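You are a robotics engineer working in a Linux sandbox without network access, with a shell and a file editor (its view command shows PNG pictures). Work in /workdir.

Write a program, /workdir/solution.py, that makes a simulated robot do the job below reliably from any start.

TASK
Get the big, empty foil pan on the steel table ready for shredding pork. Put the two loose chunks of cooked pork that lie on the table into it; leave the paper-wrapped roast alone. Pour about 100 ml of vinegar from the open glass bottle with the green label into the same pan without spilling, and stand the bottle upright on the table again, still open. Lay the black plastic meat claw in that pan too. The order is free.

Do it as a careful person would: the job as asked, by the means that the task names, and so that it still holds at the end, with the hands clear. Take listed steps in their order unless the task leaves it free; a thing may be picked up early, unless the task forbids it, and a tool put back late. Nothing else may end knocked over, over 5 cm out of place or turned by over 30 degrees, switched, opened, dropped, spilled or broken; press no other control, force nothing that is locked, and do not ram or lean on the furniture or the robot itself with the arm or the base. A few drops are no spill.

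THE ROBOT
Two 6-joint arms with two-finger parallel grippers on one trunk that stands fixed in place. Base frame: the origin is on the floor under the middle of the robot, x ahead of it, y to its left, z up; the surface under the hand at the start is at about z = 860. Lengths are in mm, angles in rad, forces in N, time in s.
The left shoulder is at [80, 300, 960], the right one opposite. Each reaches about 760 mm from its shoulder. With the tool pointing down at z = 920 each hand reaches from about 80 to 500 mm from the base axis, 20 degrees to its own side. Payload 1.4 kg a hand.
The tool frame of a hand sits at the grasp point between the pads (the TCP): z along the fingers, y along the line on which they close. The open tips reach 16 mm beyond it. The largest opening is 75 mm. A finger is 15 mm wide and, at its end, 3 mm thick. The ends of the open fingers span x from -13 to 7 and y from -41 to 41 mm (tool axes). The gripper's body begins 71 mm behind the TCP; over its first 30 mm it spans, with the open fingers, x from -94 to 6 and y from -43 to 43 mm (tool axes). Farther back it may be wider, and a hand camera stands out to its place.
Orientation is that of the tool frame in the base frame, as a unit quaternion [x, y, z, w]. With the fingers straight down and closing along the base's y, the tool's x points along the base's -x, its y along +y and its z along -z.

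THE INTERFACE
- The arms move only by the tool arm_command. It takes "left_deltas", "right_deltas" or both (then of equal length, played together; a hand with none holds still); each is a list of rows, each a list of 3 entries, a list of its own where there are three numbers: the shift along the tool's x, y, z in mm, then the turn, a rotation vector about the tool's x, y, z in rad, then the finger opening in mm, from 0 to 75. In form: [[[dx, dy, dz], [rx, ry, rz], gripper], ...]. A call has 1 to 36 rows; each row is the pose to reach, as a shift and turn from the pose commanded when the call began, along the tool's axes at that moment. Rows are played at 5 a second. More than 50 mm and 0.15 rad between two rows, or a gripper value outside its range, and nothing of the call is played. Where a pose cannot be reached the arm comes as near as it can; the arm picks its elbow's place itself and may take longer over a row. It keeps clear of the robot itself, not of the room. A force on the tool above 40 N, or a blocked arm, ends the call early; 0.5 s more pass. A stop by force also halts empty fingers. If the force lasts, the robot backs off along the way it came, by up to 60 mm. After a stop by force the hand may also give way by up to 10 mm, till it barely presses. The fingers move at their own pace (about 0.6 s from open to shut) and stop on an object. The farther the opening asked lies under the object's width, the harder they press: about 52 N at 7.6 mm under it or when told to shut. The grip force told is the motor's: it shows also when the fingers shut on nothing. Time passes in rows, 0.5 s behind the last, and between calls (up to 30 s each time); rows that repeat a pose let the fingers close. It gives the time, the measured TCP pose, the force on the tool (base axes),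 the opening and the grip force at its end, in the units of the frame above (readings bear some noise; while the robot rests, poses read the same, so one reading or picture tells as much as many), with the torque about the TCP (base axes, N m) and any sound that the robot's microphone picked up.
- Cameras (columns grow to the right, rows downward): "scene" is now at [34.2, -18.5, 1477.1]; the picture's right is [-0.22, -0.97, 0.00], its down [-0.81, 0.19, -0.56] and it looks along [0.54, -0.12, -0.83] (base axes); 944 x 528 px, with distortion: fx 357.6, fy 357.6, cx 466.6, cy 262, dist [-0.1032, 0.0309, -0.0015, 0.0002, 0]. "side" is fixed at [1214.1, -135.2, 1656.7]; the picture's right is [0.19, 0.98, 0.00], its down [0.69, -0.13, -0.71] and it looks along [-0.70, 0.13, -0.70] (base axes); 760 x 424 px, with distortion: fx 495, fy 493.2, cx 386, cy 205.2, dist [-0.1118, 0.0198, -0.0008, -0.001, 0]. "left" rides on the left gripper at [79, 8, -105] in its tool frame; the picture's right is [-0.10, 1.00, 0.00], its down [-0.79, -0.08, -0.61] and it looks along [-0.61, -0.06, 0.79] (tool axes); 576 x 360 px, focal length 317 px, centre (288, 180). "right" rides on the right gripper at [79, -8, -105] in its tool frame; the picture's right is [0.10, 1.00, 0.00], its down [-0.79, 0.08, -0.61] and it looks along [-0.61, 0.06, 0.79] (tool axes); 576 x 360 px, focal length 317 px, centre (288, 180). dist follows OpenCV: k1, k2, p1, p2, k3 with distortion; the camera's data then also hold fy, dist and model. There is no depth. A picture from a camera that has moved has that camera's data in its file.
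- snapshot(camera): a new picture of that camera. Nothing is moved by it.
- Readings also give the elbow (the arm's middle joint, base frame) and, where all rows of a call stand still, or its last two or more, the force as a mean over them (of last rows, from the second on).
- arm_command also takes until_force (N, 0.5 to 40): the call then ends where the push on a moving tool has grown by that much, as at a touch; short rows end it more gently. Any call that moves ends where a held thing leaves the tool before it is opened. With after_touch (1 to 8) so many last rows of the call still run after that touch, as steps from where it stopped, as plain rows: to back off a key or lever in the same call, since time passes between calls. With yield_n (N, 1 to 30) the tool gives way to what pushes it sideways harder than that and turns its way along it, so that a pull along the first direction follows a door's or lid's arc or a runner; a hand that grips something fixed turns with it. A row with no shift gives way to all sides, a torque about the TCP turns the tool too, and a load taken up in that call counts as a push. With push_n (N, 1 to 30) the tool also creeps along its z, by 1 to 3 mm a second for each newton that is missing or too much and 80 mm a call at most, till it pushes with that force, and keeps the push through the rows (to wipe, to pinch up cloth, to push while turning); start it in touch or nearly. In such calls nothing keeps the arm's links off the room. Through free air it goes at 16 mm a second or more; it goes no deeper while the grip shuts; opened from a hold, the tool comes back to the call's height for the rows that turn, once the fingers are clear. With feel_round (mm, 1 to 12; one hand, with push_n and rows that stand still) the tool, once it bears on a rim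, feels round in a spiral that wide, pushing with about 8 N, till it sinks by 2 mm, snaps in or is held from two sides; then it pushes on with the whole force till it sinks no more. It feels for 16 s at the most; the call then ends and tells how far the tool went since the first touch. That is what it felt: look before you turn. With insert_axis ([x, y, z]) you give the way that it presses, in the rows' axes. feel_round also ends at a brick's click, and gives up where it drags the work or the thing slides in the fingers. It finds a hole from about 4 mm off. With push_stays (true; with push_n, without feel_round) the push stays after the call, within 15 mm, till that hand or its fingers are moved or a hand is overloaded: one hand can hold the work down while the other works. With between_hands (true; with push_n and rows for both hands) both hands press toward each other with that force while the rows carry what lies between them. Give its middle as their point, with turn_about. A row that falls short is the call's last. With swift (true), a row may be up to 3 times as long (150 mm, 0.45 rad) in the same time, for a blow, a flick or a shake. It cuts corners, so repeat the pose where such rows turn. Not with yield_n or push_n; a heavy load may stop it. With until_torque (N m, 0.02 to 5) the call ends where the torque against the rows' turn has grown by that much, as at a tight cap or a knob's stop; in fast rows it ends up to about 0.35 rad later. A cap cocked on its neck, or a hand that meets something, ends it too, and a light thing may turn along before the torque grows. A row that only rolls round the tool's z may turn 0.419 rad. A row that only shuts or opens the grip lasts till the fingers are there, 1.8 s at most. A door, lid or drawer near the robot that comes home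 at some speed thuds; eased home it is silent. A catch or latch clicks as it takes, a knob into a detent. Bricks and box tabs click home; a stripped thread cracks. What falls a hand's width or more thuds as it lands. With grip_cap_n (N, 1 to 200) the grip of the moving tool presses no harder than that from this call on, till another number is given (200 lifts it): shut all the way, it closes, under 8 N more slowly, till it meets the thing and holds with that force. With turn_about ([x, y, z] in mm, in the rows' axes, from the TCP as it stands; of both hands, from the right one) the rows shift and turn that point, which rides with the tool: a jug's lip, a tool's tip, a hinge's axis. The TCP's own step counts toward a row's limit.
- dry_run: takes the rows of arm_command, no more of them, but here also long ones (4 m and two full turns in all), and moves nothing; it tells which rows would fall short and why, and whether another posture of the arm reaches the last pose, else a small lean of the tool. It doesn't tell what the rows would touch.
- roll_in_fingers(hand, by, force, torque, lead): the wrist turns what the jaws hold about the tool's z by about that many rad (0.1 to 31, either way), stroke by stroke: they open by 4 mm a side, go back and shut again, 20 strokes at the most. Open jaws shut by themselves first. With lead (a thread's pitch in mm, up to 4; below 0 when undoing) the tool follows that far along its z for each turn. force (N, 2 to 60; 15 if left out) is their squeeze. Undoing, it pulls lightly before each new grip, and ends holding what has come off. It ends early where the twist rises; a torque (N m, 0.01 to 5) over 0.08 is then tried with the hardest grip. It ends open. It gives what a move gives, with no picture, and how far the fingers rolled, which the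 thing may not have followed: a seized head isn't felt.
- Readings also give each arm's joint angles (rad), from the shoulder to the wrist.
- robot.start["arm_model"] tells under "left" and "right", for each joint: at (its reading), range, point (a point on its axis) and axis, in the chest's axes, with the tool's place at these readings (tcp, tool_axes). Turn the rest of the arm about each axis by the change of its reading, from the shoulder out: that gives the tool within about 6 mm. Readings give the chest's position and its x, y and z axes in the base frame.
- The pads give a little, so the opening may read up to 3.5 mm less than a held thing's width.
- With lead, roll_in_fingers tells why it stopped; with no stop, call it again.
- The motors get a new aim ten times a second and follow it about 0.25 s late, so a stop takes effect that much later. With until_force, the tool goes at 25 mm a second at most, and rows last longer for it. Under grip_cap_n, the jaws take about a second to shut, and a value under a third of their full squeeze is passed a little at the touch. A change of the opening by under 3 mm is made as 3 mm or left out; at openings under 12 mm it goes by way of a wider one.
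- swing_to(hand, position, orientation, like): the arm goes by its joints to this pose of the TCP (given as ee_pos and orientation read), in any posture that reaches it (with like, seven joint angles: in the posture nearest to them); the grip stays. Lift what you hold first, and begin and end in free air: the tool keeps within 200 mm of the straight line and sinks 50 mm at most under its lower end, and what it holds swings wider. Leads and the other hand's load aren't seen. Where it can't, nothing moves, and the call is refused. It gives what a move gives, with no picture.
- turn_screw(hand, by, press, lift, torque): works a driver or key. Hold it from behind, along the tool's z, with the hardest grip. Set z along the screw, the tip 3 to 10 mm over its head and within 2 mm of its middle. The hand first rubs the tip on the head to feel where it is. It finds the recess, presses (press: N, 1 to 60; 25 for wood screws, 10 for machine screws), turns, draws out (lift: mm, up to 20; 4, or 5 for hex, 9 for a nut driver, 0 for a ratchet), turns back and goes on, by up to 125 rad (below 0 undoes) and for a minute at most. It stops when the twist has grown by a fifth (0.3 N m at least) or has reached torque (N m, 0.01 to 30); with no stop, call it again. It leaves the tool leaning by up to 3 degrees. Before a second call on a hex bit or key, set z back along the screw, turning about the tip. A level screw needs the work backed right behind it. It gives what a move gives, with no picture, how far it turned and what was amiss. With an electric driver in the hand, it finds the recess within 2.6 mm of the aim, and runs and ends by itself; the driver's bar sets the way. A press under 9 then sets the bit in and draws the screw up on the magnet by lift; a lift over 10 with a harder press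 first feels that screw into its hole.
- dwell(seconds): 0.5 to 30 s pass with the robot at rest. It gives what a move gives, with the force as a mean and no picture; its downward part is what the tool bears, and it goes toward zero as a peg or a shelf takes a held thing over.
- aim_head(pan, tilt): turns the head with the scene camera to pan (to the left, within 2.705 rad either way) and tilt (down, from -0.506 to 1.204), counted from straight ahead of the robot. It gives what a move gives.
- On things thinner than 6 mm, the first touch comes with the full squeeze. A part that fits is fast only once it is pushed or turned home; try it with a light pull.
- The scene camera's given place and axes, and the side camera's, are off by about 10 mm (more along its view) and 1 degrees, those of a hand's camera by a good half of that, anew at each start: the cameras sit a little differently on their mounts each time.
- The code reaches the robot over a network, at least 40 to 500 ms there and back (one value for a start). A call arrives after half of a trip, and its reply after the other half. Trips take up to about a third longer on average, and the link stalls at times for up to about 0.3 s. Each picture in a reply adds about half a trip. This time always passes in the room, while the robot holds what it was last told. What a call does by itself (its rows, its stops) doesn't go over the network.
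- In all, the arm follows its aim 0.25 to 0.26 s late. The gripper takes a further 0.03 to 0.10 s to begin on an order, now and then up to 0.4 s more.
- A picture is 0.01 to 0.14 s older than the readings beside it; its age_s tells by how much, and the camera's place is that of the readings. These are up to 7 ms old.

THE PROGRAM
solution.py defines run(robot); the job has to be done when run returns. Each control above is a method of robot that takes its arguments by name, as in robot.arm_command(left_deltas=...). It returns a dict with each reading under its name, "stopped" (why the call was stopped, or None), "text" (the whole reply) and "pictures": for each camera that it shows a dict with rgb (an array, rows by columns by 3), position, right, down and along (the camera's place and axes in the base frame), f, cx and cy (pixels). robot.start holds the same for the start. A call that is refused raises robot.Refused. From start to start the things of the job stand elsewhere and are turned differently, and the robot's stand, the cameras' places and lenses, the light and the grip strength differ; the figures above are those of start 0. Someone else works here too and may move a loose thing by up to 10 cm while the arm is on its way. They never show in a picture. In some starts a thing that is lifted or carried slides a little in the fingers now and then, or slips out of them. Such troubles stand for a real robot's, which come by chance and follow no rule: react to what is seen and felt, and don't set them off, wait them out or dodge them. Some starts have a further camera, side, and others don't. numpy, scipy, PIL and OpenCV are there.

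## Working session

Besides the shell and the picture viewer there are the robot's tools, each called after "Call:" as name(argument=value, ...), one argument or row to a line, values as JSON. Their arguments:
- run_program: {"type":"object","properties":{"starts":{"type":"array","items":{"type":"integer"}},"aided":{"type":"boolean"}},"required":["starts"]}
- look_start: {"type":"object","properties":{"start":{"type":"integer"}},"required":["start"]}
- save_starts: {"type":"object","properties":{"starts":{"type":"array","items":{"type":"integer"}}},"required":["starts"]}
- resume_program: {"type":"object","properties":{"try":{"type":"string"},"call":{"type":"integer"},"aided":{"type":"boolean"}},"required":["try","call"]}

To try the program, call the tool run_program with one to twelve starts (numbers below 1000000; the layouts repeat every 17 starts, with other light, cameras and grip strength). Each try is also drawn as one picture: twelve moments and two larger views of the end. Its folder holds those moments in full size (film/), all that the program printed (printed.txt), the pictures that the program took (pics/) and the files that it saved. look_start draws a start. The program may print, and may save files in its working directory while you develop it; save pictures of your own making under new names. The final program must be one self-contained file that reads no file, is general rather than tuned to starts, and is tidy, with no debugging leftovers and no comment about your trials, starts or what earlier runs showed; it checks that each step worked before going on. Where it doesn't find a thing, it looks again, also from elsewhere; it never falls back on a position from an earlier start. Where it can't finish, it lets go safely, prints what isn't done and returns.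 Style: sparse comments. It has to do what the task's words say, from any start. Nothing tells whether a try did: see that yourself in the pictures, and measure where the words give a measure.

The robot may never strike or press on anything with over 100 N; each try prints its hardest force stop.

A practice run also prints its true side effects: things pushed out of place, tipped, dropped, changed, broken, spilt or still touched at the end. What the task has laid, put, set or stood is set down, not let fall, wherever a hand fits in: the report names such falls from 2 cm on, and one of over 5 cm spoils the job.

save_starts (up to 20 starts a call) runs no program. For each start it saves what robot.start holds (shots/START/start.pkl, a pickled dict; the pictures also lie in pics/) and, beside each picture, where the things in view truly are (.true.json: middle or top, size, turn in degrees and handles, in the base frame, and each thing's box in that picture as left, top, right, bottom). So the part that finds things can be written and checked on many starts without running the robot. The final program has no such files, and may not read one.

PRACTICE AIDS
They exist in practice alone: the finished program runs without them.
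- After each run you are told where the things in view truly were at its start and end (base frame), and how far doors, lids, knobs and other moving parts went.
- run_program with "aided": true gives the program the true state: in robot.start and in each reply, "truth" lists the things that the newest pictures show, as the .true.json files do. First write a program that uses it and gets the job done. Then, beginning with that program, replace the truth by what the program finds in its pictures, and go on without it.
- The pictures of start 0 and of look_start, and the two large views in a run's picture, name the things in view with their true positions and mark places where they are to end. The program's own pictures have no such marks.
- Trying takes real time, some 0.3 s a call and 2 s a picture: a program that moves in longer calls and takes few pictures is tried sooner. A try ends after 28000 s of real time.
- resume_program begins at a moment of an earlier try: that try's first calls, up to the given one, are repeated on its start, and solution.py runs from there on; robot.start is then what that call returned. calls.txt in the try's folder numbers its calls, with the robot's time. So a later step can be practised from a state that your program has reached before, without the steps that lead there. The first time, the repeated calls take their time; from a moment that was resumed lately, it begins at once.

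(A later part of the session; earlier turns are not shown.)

View /tmp/m0.png

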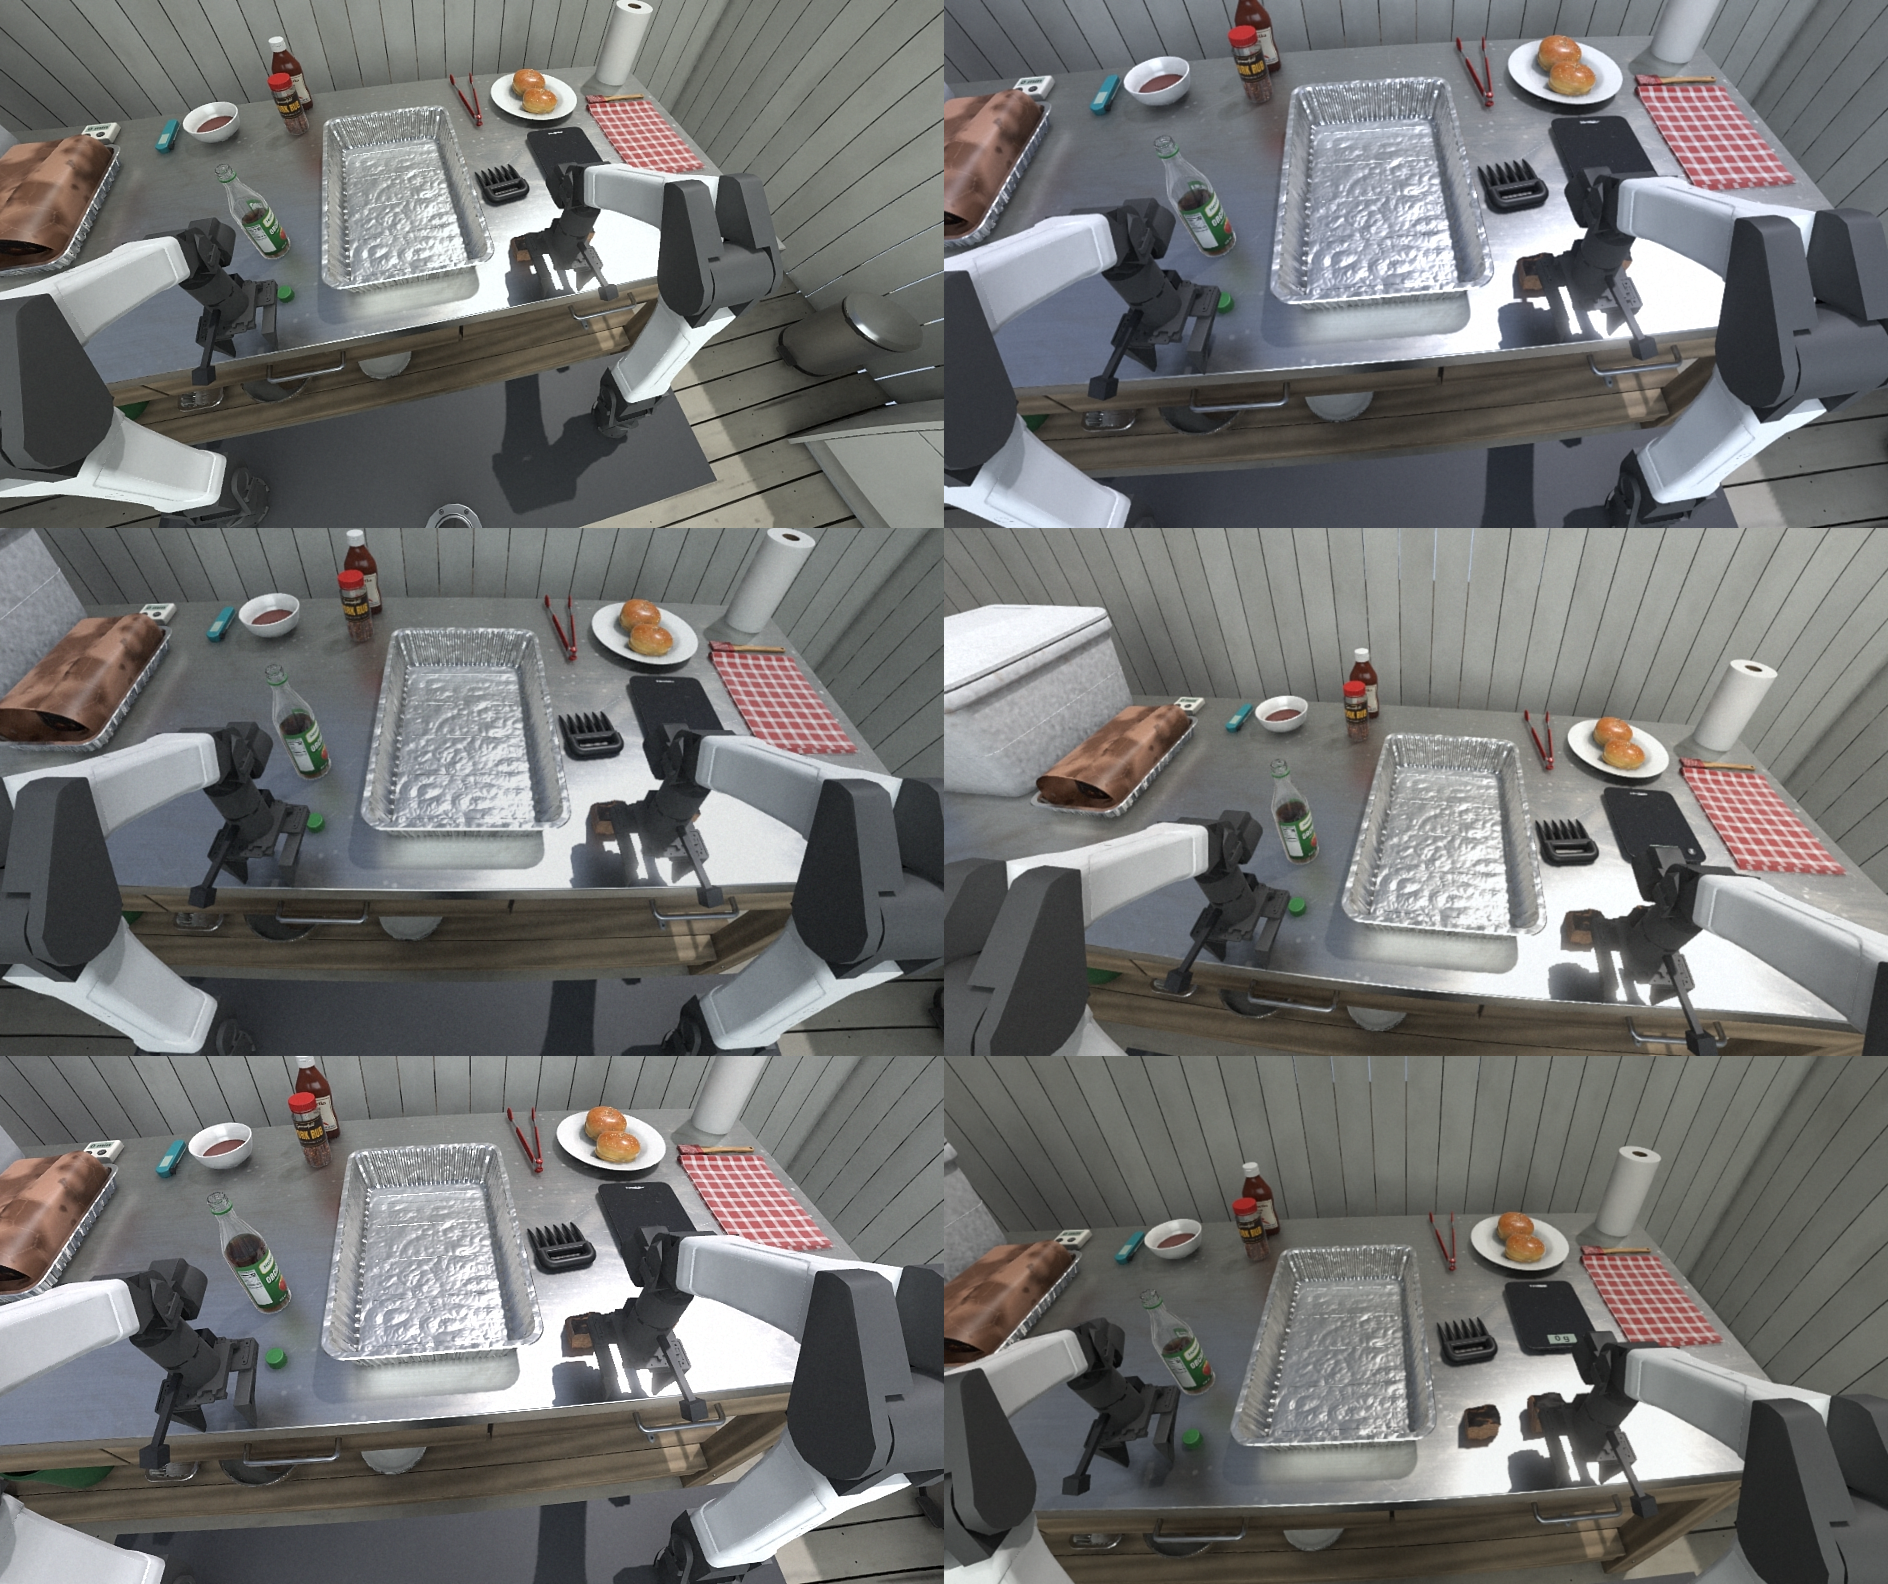

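View /tmp/m1.png

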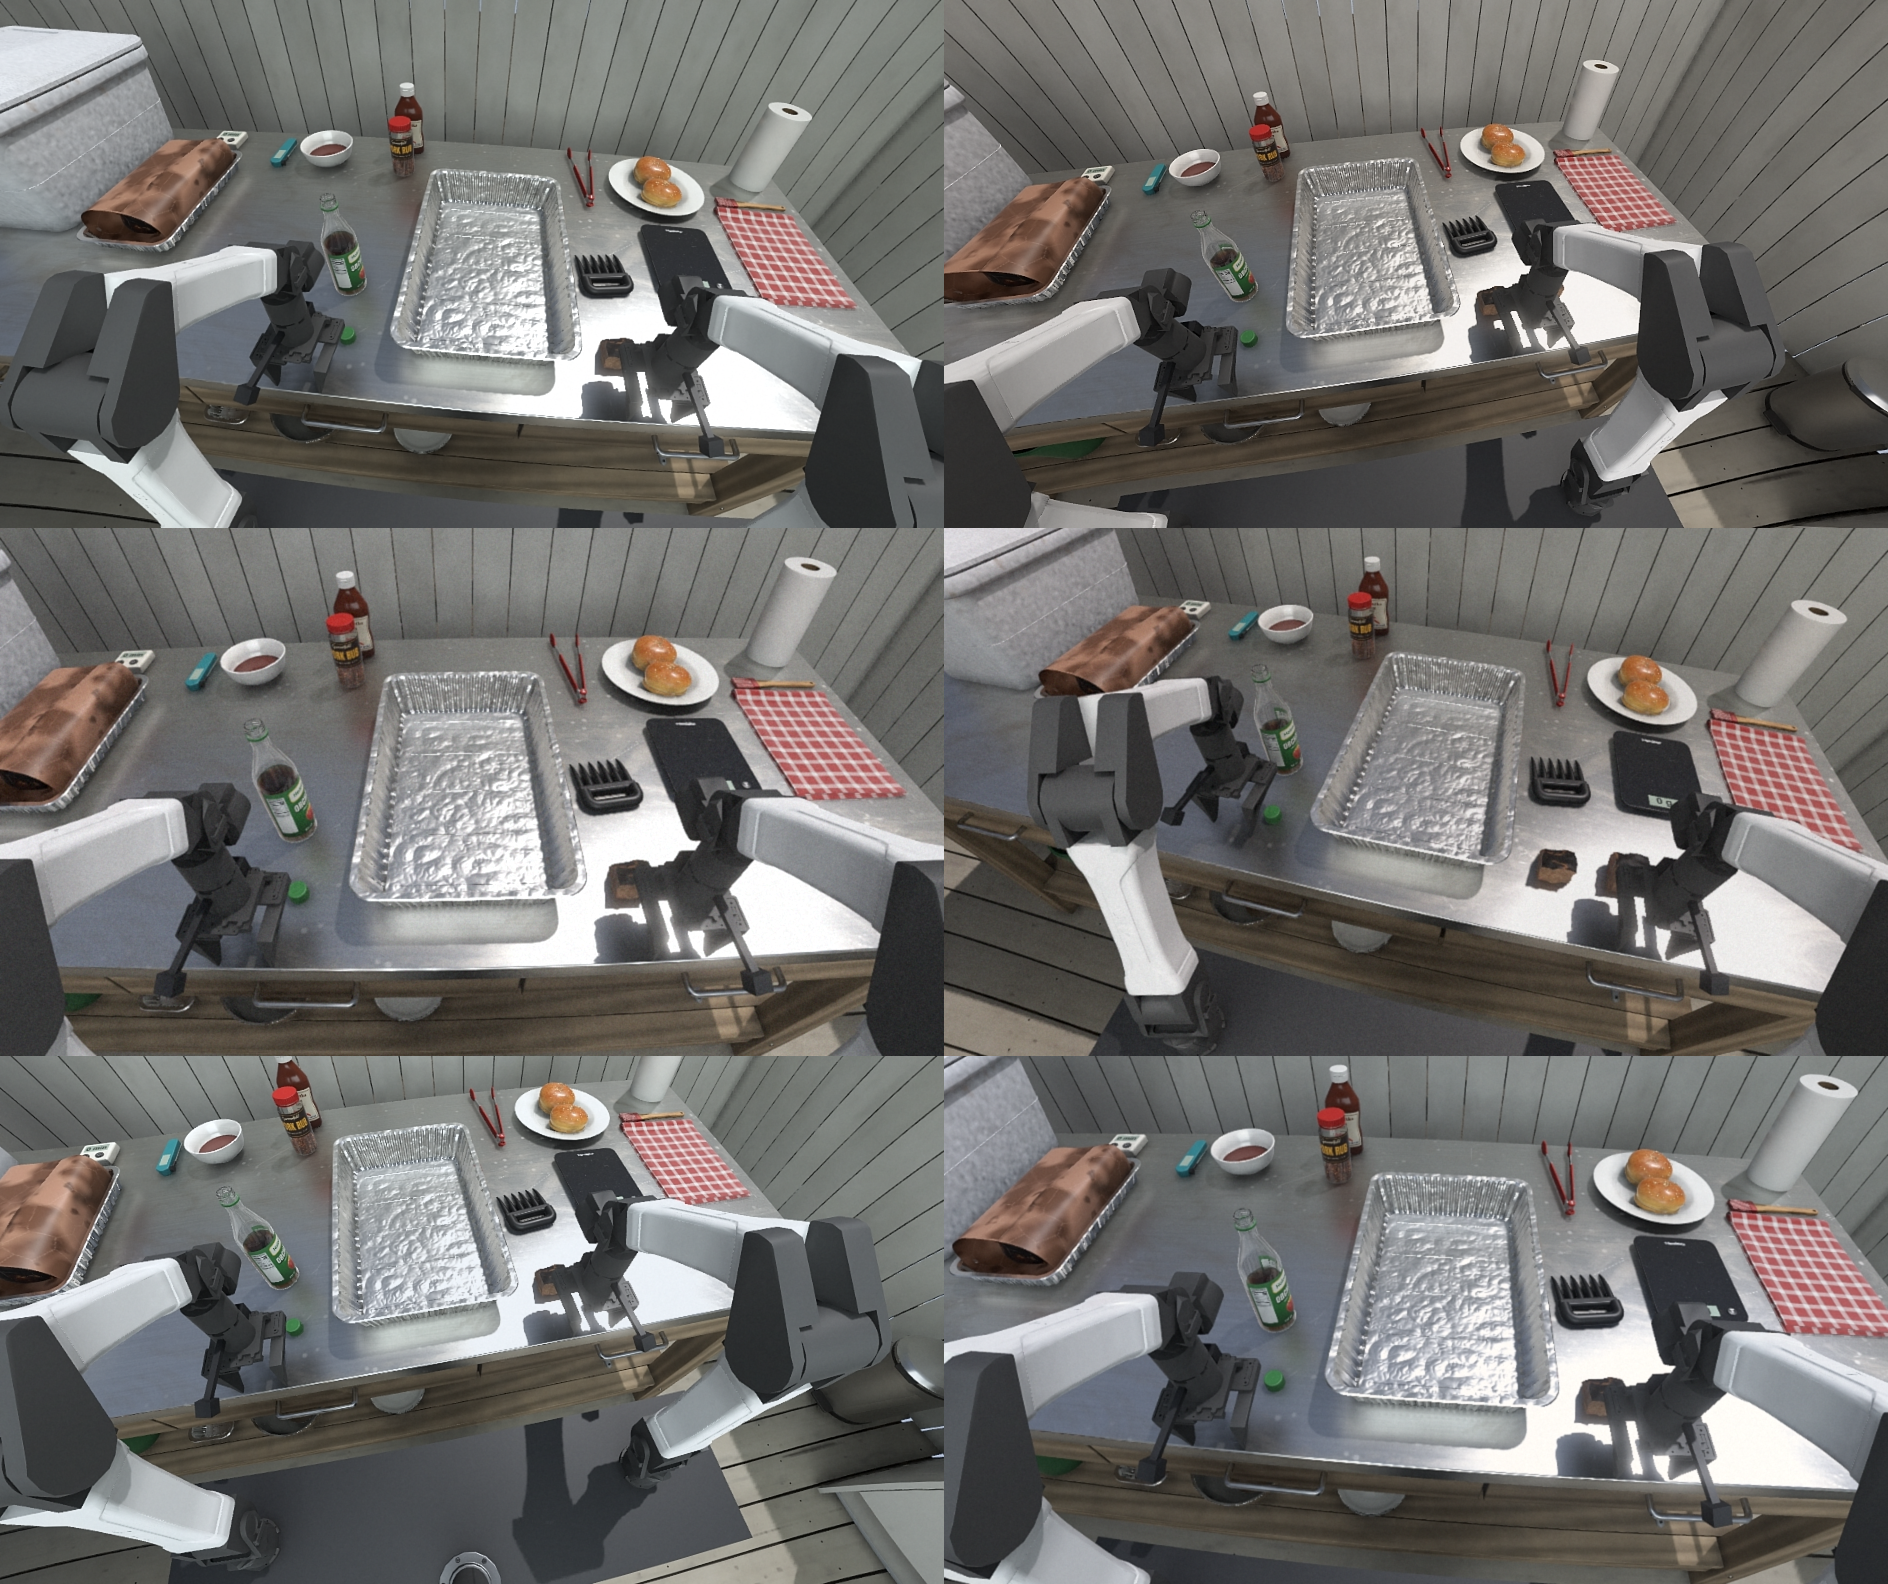

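View /tmp/m2.png

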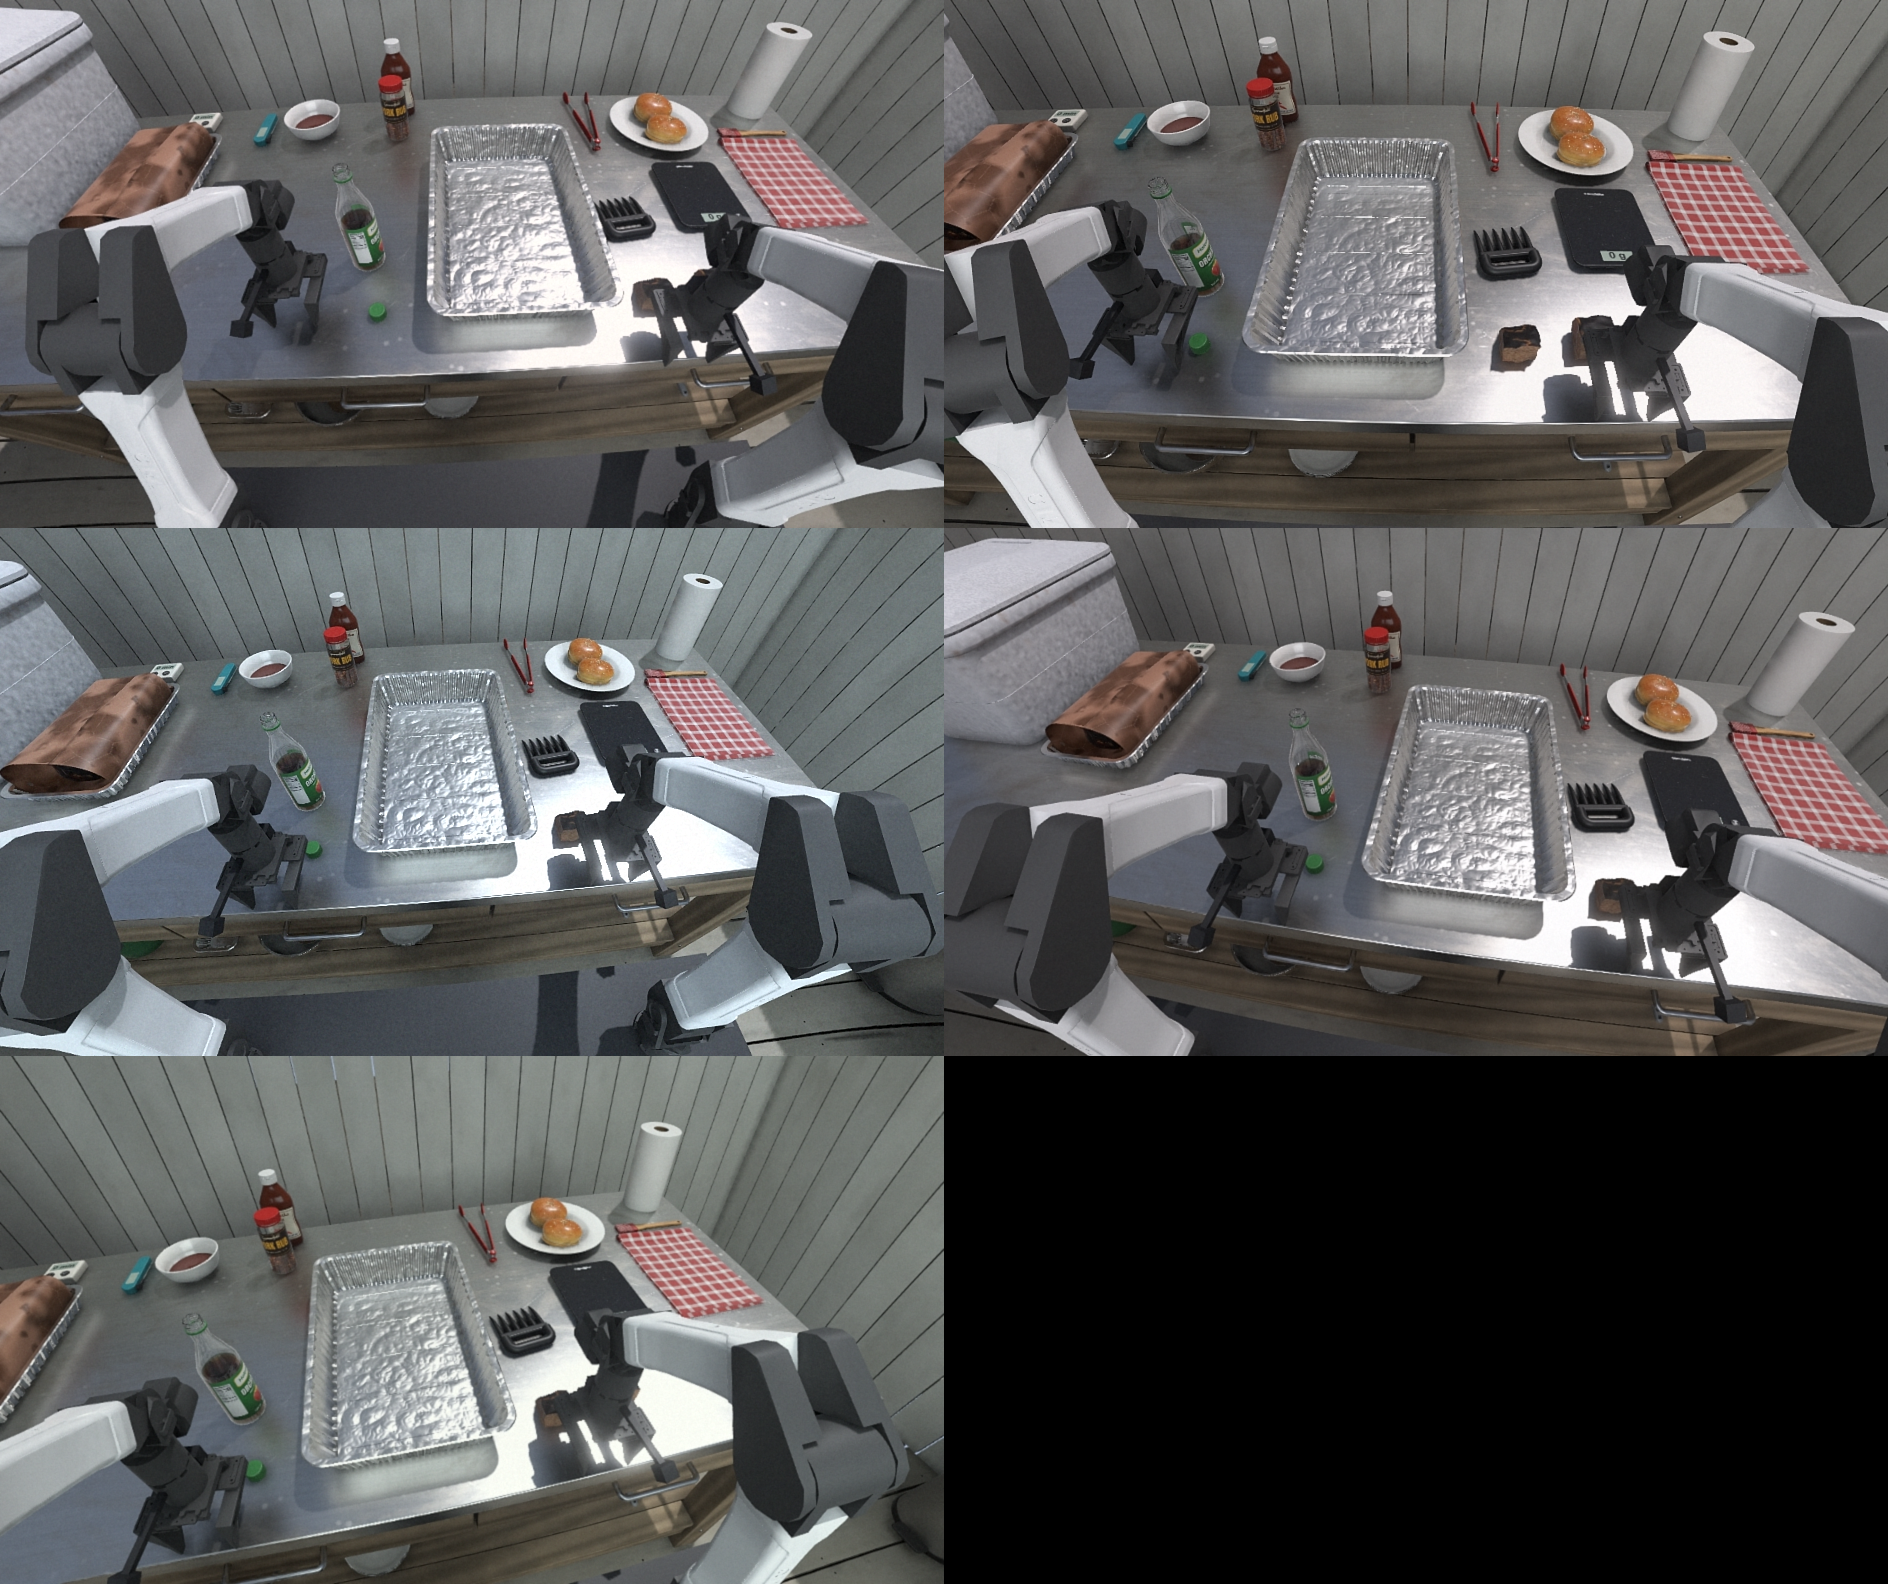

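Call:
save_starts(
  starts=[17,18,22,29,34,51,100,101,102,103,1000,1001,5002,5003,99999,123456,500000,777777,888888,999999],
)

```text
shots/17: start.pkl, pics/000_scene.true.json, pics/000_right.true.json, pics/000_left.true.json, pics/000_side.true.json
shots/18: start.pkl, pics/000_scene.true.json, pics/000_right.true.json, pics/000_left.true.json, pics/000_side.true.json
shots/22: start.pkl, pics/000_scene.true.json, pics/000_right.true.json, pics/000_left.true.json, pics/000_side.true.json
shots/29: start.pkl, pics/000_scene.true.json, pics/000_right.true.json, pics/000_left.true.json, pics/000_side.true.json
shots/34: start.pkl, pics/000_scene.true.json, pics/000_right.true.json, pics/000_left.true.json, pics/000_side.true.json
shots/51: start.pkl, pics/000_scene.true.json, pics/000_right.true.json, pics/000_left.true.json, pics/000_side.true.json
shots/100: start.pkl, pics/000_scene.true.json, pics/000_right.true.json, pics/000_left.true.json, pics/000_side.true.json
shots/101: start.pkl, pics/000_scene.true.json, pics/000_right.true.json, pics/000_left.true.json, pics/000_side.true.json
shots/102: start.pkl, pics/000_scene.true.json, pics/000_right.true.json, pics/000_left.true.json, pics/000_side.true.json
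shots/103: start.pkl, pics/000_scene.true.json, pics/000_right.true.json, pics/000_left.true.json, pics/000_side.true.json
shots/1000: start.pkl, pics/000_scene.true.json, pics/000_right.true.json, pics/000_left.true.json, pics/000_side.true.json
shots/1001: start.pkl, pics/000_scene.true.json, pics/000_right.true.json, pics/000_left.true.json, pics/000_side.true.json
shots/5002: start.pkl, pics/000_scene.true.json, pics/000_right.true.json, pics/000_left.true.json, pics/000_side.true.json
shots/5003: start.pkl, pics/000_scene.true.json, pics/000_right.true.json, pics/000_left.true.json, pics/000_side.true.json
shots/99999: start.pkl, pics/000_scene.true.json, pics/000_right.true.json, pics/000_left.true.json, pics/000_side.true.json
shots/123456: start.pkl, pics/000_scene.true.json, pics/000_right.true.json, pics/000_left.true.json, pics/000_side.true.json
shots/500000: start.pkl, pics/000_scene.true.json, pics/000_right.true.json, pics/000_left.true.json, pics/000_side.true.json
shots/777777: start.pkl, pics/000_scene.true.json, pics/000_right.true.json, pics/000_left.true.json, pics/000_side.true.json
shots/888888: start.pkl, pics/000_scene.true.json, pics/000_right.true.json, pics/000_left.true.json, pics/000_side.true.json
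shots/999999: start.pkl, pics/000_scene.true.json, pics/000_right.true.json, pics/000_left.true.json, pics/000_side.true.json
```

```bash
cd /workdir; cat > summ.py <<'E'
import json,pickle,sys,glob,os
for s in sorted(int(x) for x in os.listdir('shots')):
    d=pickle.load(open(f'shots/{s}/start.pkl','rb'))
    th={}
    for f in glob.glob(f'shots/{s}/pics/*.true.json'):
        for t in json.load(open(f))['things']:
            th[(t['name'],tuple(t.get('centre',t.get('top'))))]=t
    p=d['pictures']['scene']
    print('==',s,s%17,len(d['pictures']),p['rgb'].shape,p['f'],p['position'],d['pictures'].get('side',{}).get('position'),[(n[:8],c[:2],t.get('yaw')) for (n,c),t in sorted(th.items()) if any(k in n for k in('pork','pan','claw','bottle'))])
E
python3 summ.py | cut -c1-330
```

```text
== 0 0 4 (528, 944, 3) 357.6 [  34.2  -18.5 1477.1] [1214.1 -135.2 1656.7] [('big foil', (630.0, -10.0), 0.0), ('condimen', (550.0, 280.0), 0.0), ('meat cla', (632.0, -266.0), 8.0), ('piece of', (432.0, -380.0), 0.0), ('piece of', (436.0, -260.0), 0.0)]
== 1 1 4 (528, 944, 3) 466.6 [  35.3   -7.2 1484.2] [1042.5 -274.  1775.6] [('big foil', (630.0, -10.0), 0.0), ('condimen', (550.0, 280.0), 0.0), ('meat cla', (632.0, -266.0), 8.0), ('piece of', (432.0, -380.0), 0.0), ('piece of', (436.0, -260.0), 0.0)]
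== 2 2 4 (528, 944, 3) 427.5 [ 3.630e+01 -8.000e-01  1.485e+03] [ 726.7  955.3 1793.3] [('big foil', (630.0, -10.0), 0.0), ('condimen', (550.0, 280.0), 0.0), ('meat cla', (632.0, -266.0), 8.0), ('piece of', (432.0, -380.0), 0.0), ('piece of', (436.0, -260.0), 0.0)]
== 3 3 4 (528, 944, 3) 395.2 [  48.9    8.6 1504.1] [1023.9 -459.4 1703.2] [('big foil', (630.0, -10.0), 0.0), ('condimen', (550.0, 280.0), 0.0), ('meat cla', (632.0, -266.0), 8.0), ('piece of', (432.0, -380.0), 0.0), ('piece of', (436.0, -260.0), 0.0)]
== 4 4 4 (528, 944, 3) 428.2 [  36.6   -7.5 1485.8] [ 675.  -956.2 1915.2] [('big foil', (630.0, -10.0), 0.0), ('condimen', (550.0, 280.0), 0.0), ('meat cla', (632.0, -266.0), 8.0), ('piece of', (432.0, -380.0), 0.0), ('piece of', (436.0, -260.0), 0.0)]
== 5 5 4 (528, 944, 3) 404.8 [  47.1   -4.1 1500.3] [ 896.  -526.4 1699.6] [('big foil', (630.0, 90.0), 0.0), ('condimen', (550.0, 380.0), 0.0), ('meat cla', (632.0, -166.0), 8.0), ('piece of', (432.0, -280.0), 0.0), ('piece of', (436.0, -160.0), 0.0)]
== 6 6 4 (528, 944, 3) 392.9 [  43.9    9.5 1495.9] [ 508.1  690.  1586.1] [('big foil', (630.0, -10.0), 0.0), ('condimen', (550.0, 280.0), 0.0), ('meat cla', (632.0, -266.0), 8.0), ('piece of', (432.0, -380.0), 0.0), ('piece of', (436.0, -260.0), 0.0)]
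== 7 7 4 (528, 944, 3) 352.0 [  40.1  -14.3 1491.3] [1276.2 -137.1 1579.3] [('big foil', (630.0, -10.0), 0.0), ('condimen', (550.0, 280.0), 0.0), ('meat cla', (632.0, -266.0), 8.0), ('piece of', (432.0, -380.0), 0.0), ('piece of', (436.0, -260.0), 0.0)]
== 8 8 4 (528, 944, 3) 470.0 [ 4.4500e+01 -8.0000e-01  1.4961e+03] [ 756.   855.7 1904.5] [('big foil', (630.0, -10.0), 0.0), ('condimen', (550.0, 280.0), 0.0), ('meat cla', (632.0, -266.0), 8.0), ('piece of', (432.0, -380.0), 0.0), ('piece of', (436.0, -260.0), 0.0)]
== 9 9 4 (528, 944, 3) 423.4 [  38.6   19.1 1490.7] [1103.  -222.2 1750.3] [('big foil', (630.0, 90.0), 0.0), ('condimen', (550.0, 380.0), 0.0), ('meat cla', (632.0, -166.0), 8.0), ('piece of', (432.0, -280.0), 0.0), ('piece of', (436.0, -160.0), 0.0)]
== 10 10 4 (528, 944, 3) 368.6 [  26.7  -13.9 1476.3] [1219.2 -440.  1513.4] [('big foil', (630.0, -10.0), 0.0), ('condimen', (550.0, 280.0), 0.0), ('meat cla', (632.0, -266.0), 8.0), ('piece of', (432.0, -380.0), 0.0), ('piece of', (436.0, -260.0), 0.0)]
== 11 11 4 (528, 944, 3) 474.8 [  39.3    7.8 1489.1] [ 614.5  732.9 2039. ] [('big foil', (630.0, -10.0), 0.0), ('condimen', (550.0, 280.0), 0.0), ('meat cla', (632.0, -266.0), 8.0), ('piece of', (432.0, -380.0), 0.0), ('piece of', (436.0, -260.0), 0.0)]
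== 12 12 4 (528, 944, 3) 391.0 [  38.7   -2.8 1487.9] [ 701.1  417.  1777.4] [('big foil', (630.0, -110.0), 0.0), ('condimen', (550.0, 180.0), 0.0), ('meat cla', (632.0, -366.0), 8.0), ('piece of', (432.0, -480.0), 0.0), ('piece of', (436.0, -360.0), 0.0)]
== 13 13 4 (528, 944, 3) 473.0 [  43.1    1.6 1492.9] [ 826.2 -577.9 1686.4] [('big foil', (630.0, 90.0), 0.0), ('condimen', (550.0, 380.0), 0.0), ('meat cla', (632.0, -166.0), 8.0), ('piece of', (432.0, -280.0), 0.0), ('piece of', (436.0, -160.0), 0.0)]
== 14 14 4 (528, 944, 3) 365.7 [  38.    -7.  1487.3] [ 528.2  588.9 1703.4] [('big foil', (630.0, -10.0), 0.0), ('condimen', (550.0, 280.0), 0.0), ('meat cla', (632.0, -266.0), 8.0), ('piece of', (432.0, -380.0), 0.0), ('piece of', (436.0, -260.0), 0.0)]
== 15 15 4 (528, 944, 3) 421.1 [  42.3   13.2 1494.1] [ 630.   528.5 1751.4] [('big foil', (630.0, -10.0), 0.0), ('condimen', (550.0, 280.0), 0.0), ('meat cla', (632.0, -266.0), 8.0), ('piece of', (432.0, -380.0), 0.0), ('piece of', (436.0, -260.0), 0.0)]
== 16 16 4 (528, 944, 3) 425.2 [  45.3  -20.3 1500.8] [ 975.6 -649.6 1577.7] [('big foil', (630.0, -10.0), 0.0), ('condimen', (550.0, 280.0), 0.0), ('meat cla', (632.0, -266.0), 8.0), ('piece of', (432.0, -380.0), 0.0), ('piece of', (436.0, -260.0), 0.0)]
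== 17 0 4 (528, 944, 3) 383.6 [  31.1   14.8 1480.8] [ 945.  -664.6 2073. ] [('big foil', (630.0, -10.0), 0.0), ('condimen', (550.0, 280.0), 0.0), ('meat cla', (632.0, -266.0), 8.0), ('piece of', (432.0, -380.0), 0.0), ('piece of', (436.0, -260.0), 0.0)]
== 18 1 4 (528, 944, 3) 428.7 [3.4500e+01 1.3000e+00 1.4829e+03] [ 681.9  682.2 1578.4] [('big foil', (630.0, -10.0), 0.0), ('condimen', (550.0, 280.0), 0.0), ('meat cla', (632.0, -266.0), 8.0), ('piece of', (432.0, -380.0), 0.0), ('piece of', (436.0, -260.0), 0.0)]
== 22 5 4 (528, 944, 3) 353.0 [ 3.1400e+01 -1.2000e+00  1.4797e+03] [1280.8 -298.2 1509.1] [('big foil', (630.0, 90.0), 0.0), ('condimen', (550.0, 380.0), 0.0), ('meat cla', (632.0, -166.0), 8.0), ('piece of', (432.0, -280.0), 0.0), ('piece of', (436.0, -160.0), 0.0)]
== 29 12 4 (528, 944, 3) 416.3 [  31.7   -7.3 1480.3] [ 849.4 -682.  1683.5] [('big foil', (630.0, -110.0), 0.0), ('condimen', (550.0, 180.0), 0.0), ('meat cla', (632.0, -366.0), 8.0), ('piece of', (432.0, -480.0), 0.0), ('piece of', (436.0, -360.0), 0.0)]
== 34 0 4 (528, 944, 3) 409.4 [  29.   -17.1 1479.1] [ 949.5  641.5 1484.7] [('big foil', (630.0, -10.0), 0.0), ('condimen', (550.0, 280.0), 0.0), ('meat cla', (632.0, -266.0), 8.0), ('piece of', (432.0, -380.0), 0.0), ('piece of', (436.0, -260.0), 0.0)]
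== 51 0 4 (528, 944, 3) 393.0 [  46.6    3.5 1499.5] [ 696.3 -627.3 1736.1] [('big foil', (630.0, -10.0), 0.0), ('condimen', (550.0, 280.0), 0.0), ('meat cla', (632.0, -266.0), 8.0), ('piece of', (432.0, -380.0), 0.0), ('piece of', (436.0, -260.0), 0.0)]
== 100 15 4 (528, 944, 3) 353.5 [  30.2    8.5 1479. ] [ 650.8  698.2 1563.5] [('big foil', (630.0, -10.0), 0.0), ('condimen', (550.0, 280.0), 0.0), ('meat cla', (632.0, -266.0), 8.0), ('piece of', (432.0, -380.0), 0.0), ('piece of', (436.0, -260.0), 0.0)]
== 101 16 4 (528, 944, 3) 376.8 [  43.    16.2 1495.9] [1265.6    2.8 2080.3] [('big foil', (630.0, -10.0), 0.0), ('condimen', (550.0, 280.0), 0.0), ('meat cla', (632.0, -266.0), 8.0), ('piece of', (432.0, -380.0), 0.0), ('piece of', (436.0, -260.0), 0.0)]
== 102 0 4 (528, 944, 3) 463.8 [  50.4    5.3 1501.2] [ 546.6  689.3 1588. ] [('big foil', (630.0, -10.0), 0.0), ('condimen', (550.0, 280.0), 0.0), ('meat cla', (632.0, -266.0), 8.0), ('piece of', (432.0, -380.0), 0.0), ('piece of', (436.0, -260.0), 0.0)]
== 103 1 4 (528, 944, 3) 366.5 [  42.6   -4.8 1493.3] [ 636.5 -662.4 1716.5] [('big foil', (630.0, -10.0), 0.0), ('condimen', (550.0, 280.0), 0.0), ('meat cla', (632.0, -266.0), 8.0), ('piece of', (432.0, -380.0), 0.0), ('piece of', (436.0, -260.0), 0.0)]
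== 1000 14 4 (528, 944, 3) 485.1 [  44.    -1.7 1495.4] [1058.5 -636.6 1513.3] [('big foil', (630.0, -10.0), 0.0), ('condimen', (550.0, 280.0), 0.0), ('meat cla', (632.0, -266.0), 8.0), ('piece of', (432.0, -380.0), 0.0), ('piece of', (436.0, -260.0), 0.0)]
== 1001 15 4 (528, 944, 3) 352.3 [  44.6   16.1 1498.5] [ 597.3 -611.2 1764.5] [('big foil', (630.0, -10.0), 0.0), ('condimen', (550.0, 280.0), 0.0), ('meat cla', (632.0, -266.0), 8.0), ('piece of', (432.0, -380.0), 0.0), ('piece of', (436.0, -260.0), 0.0)]
== 5002 4 4 (528, 944, 3) 426.9 [  36.3    8.  1485.5] [1002.9 -311.1 1789.4] [('big foil', (630.0, -10.0), 0.0), ('condimen', (550.0, 280.0), 0.0), ('meat cla', (632.0, -266.0), 8.0), ('piece of', (432.0, -380.0), 0.0), ('piece of', (436.0, -260.0), 0.0)]
== 5003 5 4 (528, 944, 3) 355.8 [  29.2   30.4 1483.6] [ 203.   559.6 1768.8] [('big foil', (630.0, 90.0), 0.0), ('condimen', (550.0, 380.0), 0.0), ('meat cla', (632.0, -166.0), 8.0), ('piece of', (432.0, -280.0), 0.0), ('piece of', (436.0, -160.0), 0.0)]
== 99999 5 4 (528, 944, 3) 426.0 [  41.3   13.8 1493. ] [ 627.4 -764.7 1508.3] [('big foil', (630.0, 90.0), 0.0), ('condimen', (550.0, 380.0), 0.0), ('meat cla', (632.0, -166.0), 8.0), ('piece of', (432.0, -280.0), 0.0), ('piece of', (436.0, -160.0), 0.0)]
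== 123456 2 4 (528, 944, 3) 422.7 [  42.9    6.  1493.8] [ 771.1 -780.6 2050.5] [('big foil', (630.0, -10.0), 0.0), ('condimen', (550.0, 280.0), 0.0), ('meat cla', (632.0, -266.0), 8.0), ('piece of', (432.0, -380.0), 0.0), ('piece of', (436.0, -260.0), 0.0)]
== 500000 13 4 (528, 944, 3) 381.7 [  45.6   -7.8 1498.3] [ 612.  -611.9 1712.4] [('big foil', (630.0, 90.0), 0.0), ('condimen', (550.0, 380.0), 0.0), ('meat cla', (632.0, -166.0), 8.0), ('piece of', (432.0, -280.0), 0.0), ('piece of', (436.0, -160.0), 0.0)]
== 777777 10 4 (528, 944, 3) 383.0 [  45.7   -6.6 1498.2] [ 496.  -599.5 1774.8] [('big foil', (630.0, -10.0), 0.0), ('condimen', (550.0, 280.0), 0.0), ('meat cla', (632.0, -266.0), 8.0), ('piece of', (432.0, -380.0), 0.0), ('piece of', (436.0, -260.0), 0.0)]
== 888888 9 4 (528, 944, 3) 423.5 [  37.4    2.4 1486.4] [ 148.5  791.2 2035. ] [('big foil', (630.0, 90.0), 0.0), ('condimen', (550.0, 380.0), 0.0), ('meat cla', (632.0, -166.0), 8.0), ('piece of', (432.0, -280.0), 0.0), ('piece of', (436.0, -160.0), 0.0)]
== 999999 8 4 (528, 944, 3) 391.6 [  46.2   -5.3 1499. ] [ 753.   458.6 1777.9] [('big foil', (630.0, -10.0), 0.0), ('condimen', (550.0, 280.0), 0.0), ('meat cla', (632.0, -266.0), 8.0), ('piece of', (432.0, -380.0), 0.0), ('piece of', (436.0, -260.0), 0.0)]
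```

```bash
cd /workdir; cat > crops.py <<'E'
import json,sys,glob,os
from PIL import Image
name=sys.argv[1]; cam=sys.argv[2]; n=int(sys.argv[3]); S=int(sys.argv[4]); cols=int(sys.argv[5])
L=[]
for s in sorted(int(x) for x in os.listdir('shots')):
    for t in json.load(open(f'shots/{s}/pics/000_{cam}.true.json'))['things']:
        if name in t['name'] and 'box' in t:
            b=t['box']; L.append((max(b[2]-b[0],b[3]-b[1]),s,b))
L.sort(reverse=True)
L=L[:n]
im=Image.new('RGB',(S*cols,S*((n+cols-1)//cols)))
for i,(w,s,b) in enumerate(L):
    cx,cy=(b[0]+b[2])/2,(b[1]+b[3])/2; r=w*.58
    im.paste(Image.open(f'shots/{s}/pics/000_{cam}.png').crop((cx-r,cy-r,cx+r,cy+r)).resize((S,S),Image.BICUBIC),((i%cols)*S,(i//cols)*S))
print([l[1] for l in L])
im.save(f'/tmp/c_{name}.png')
E
python3 crops.py bottle side 8 400 4; python3 crops.py claw side 8 300 4
```

```text
[34, 100, 18, 102, 6, 10, 22, 7]
[1000, 16, 10, 22, 3, 1, 9, 5]
```

View /tmp/c_bottle.png

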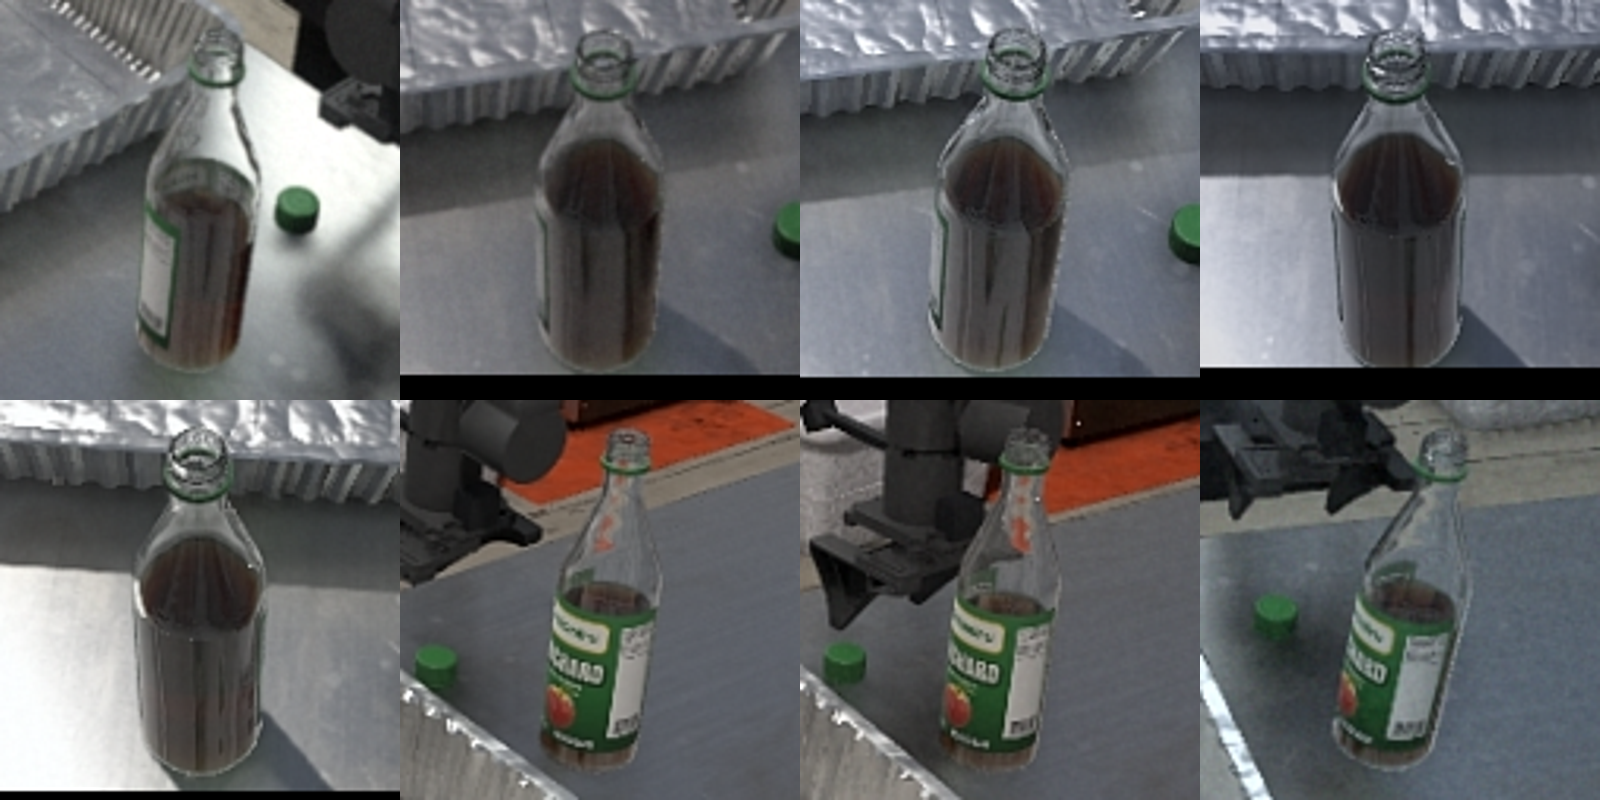

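View /tmp/c_claw.png

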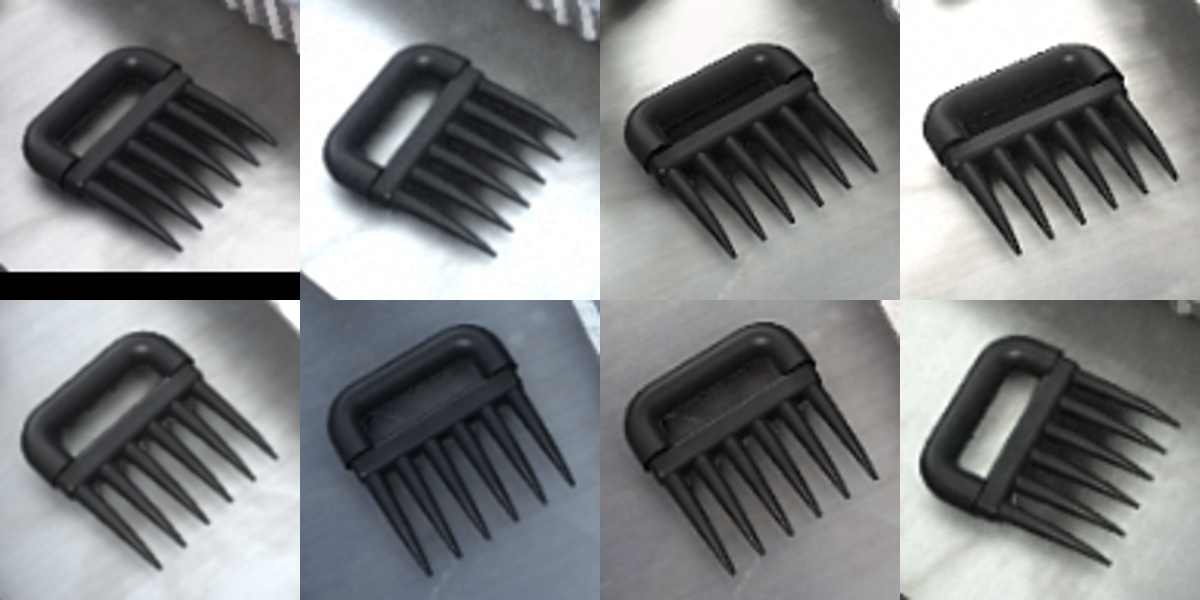

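```bash
cd /workdir; cat > solution.py <<'E'
import numpy as np, time
def show(r):
    print({k:v for k,v in r.items() if k not in('pictures','text','truth','arm_model')}, list(r.get('pictures',{})))
    print('TEXT',r['text'])
def run(robot):
    print([a for a in dir(robot) if not a.startswith('_')])
    print(robot.start.get('truth'))
    rows=[[[0,0,-30*i],[0,0,0],75] for i in range(1,6)]
    r=robot.arm_command(left_deltas=rows,right_deltas=rows); show(r)
    print(r.get('truth'))
    r=robot.dry_run(left_deltas=[[[-400,0,0],[0,0,0],75]]); print(r)
    r=robot.aim_head(pan=0,tilt=0.9); show(r)
    r=robot.snapshot(camera='left'); show(r)
    r=robot.dwell(seconds=1); show(r)
E
```

```text
(no output)
```

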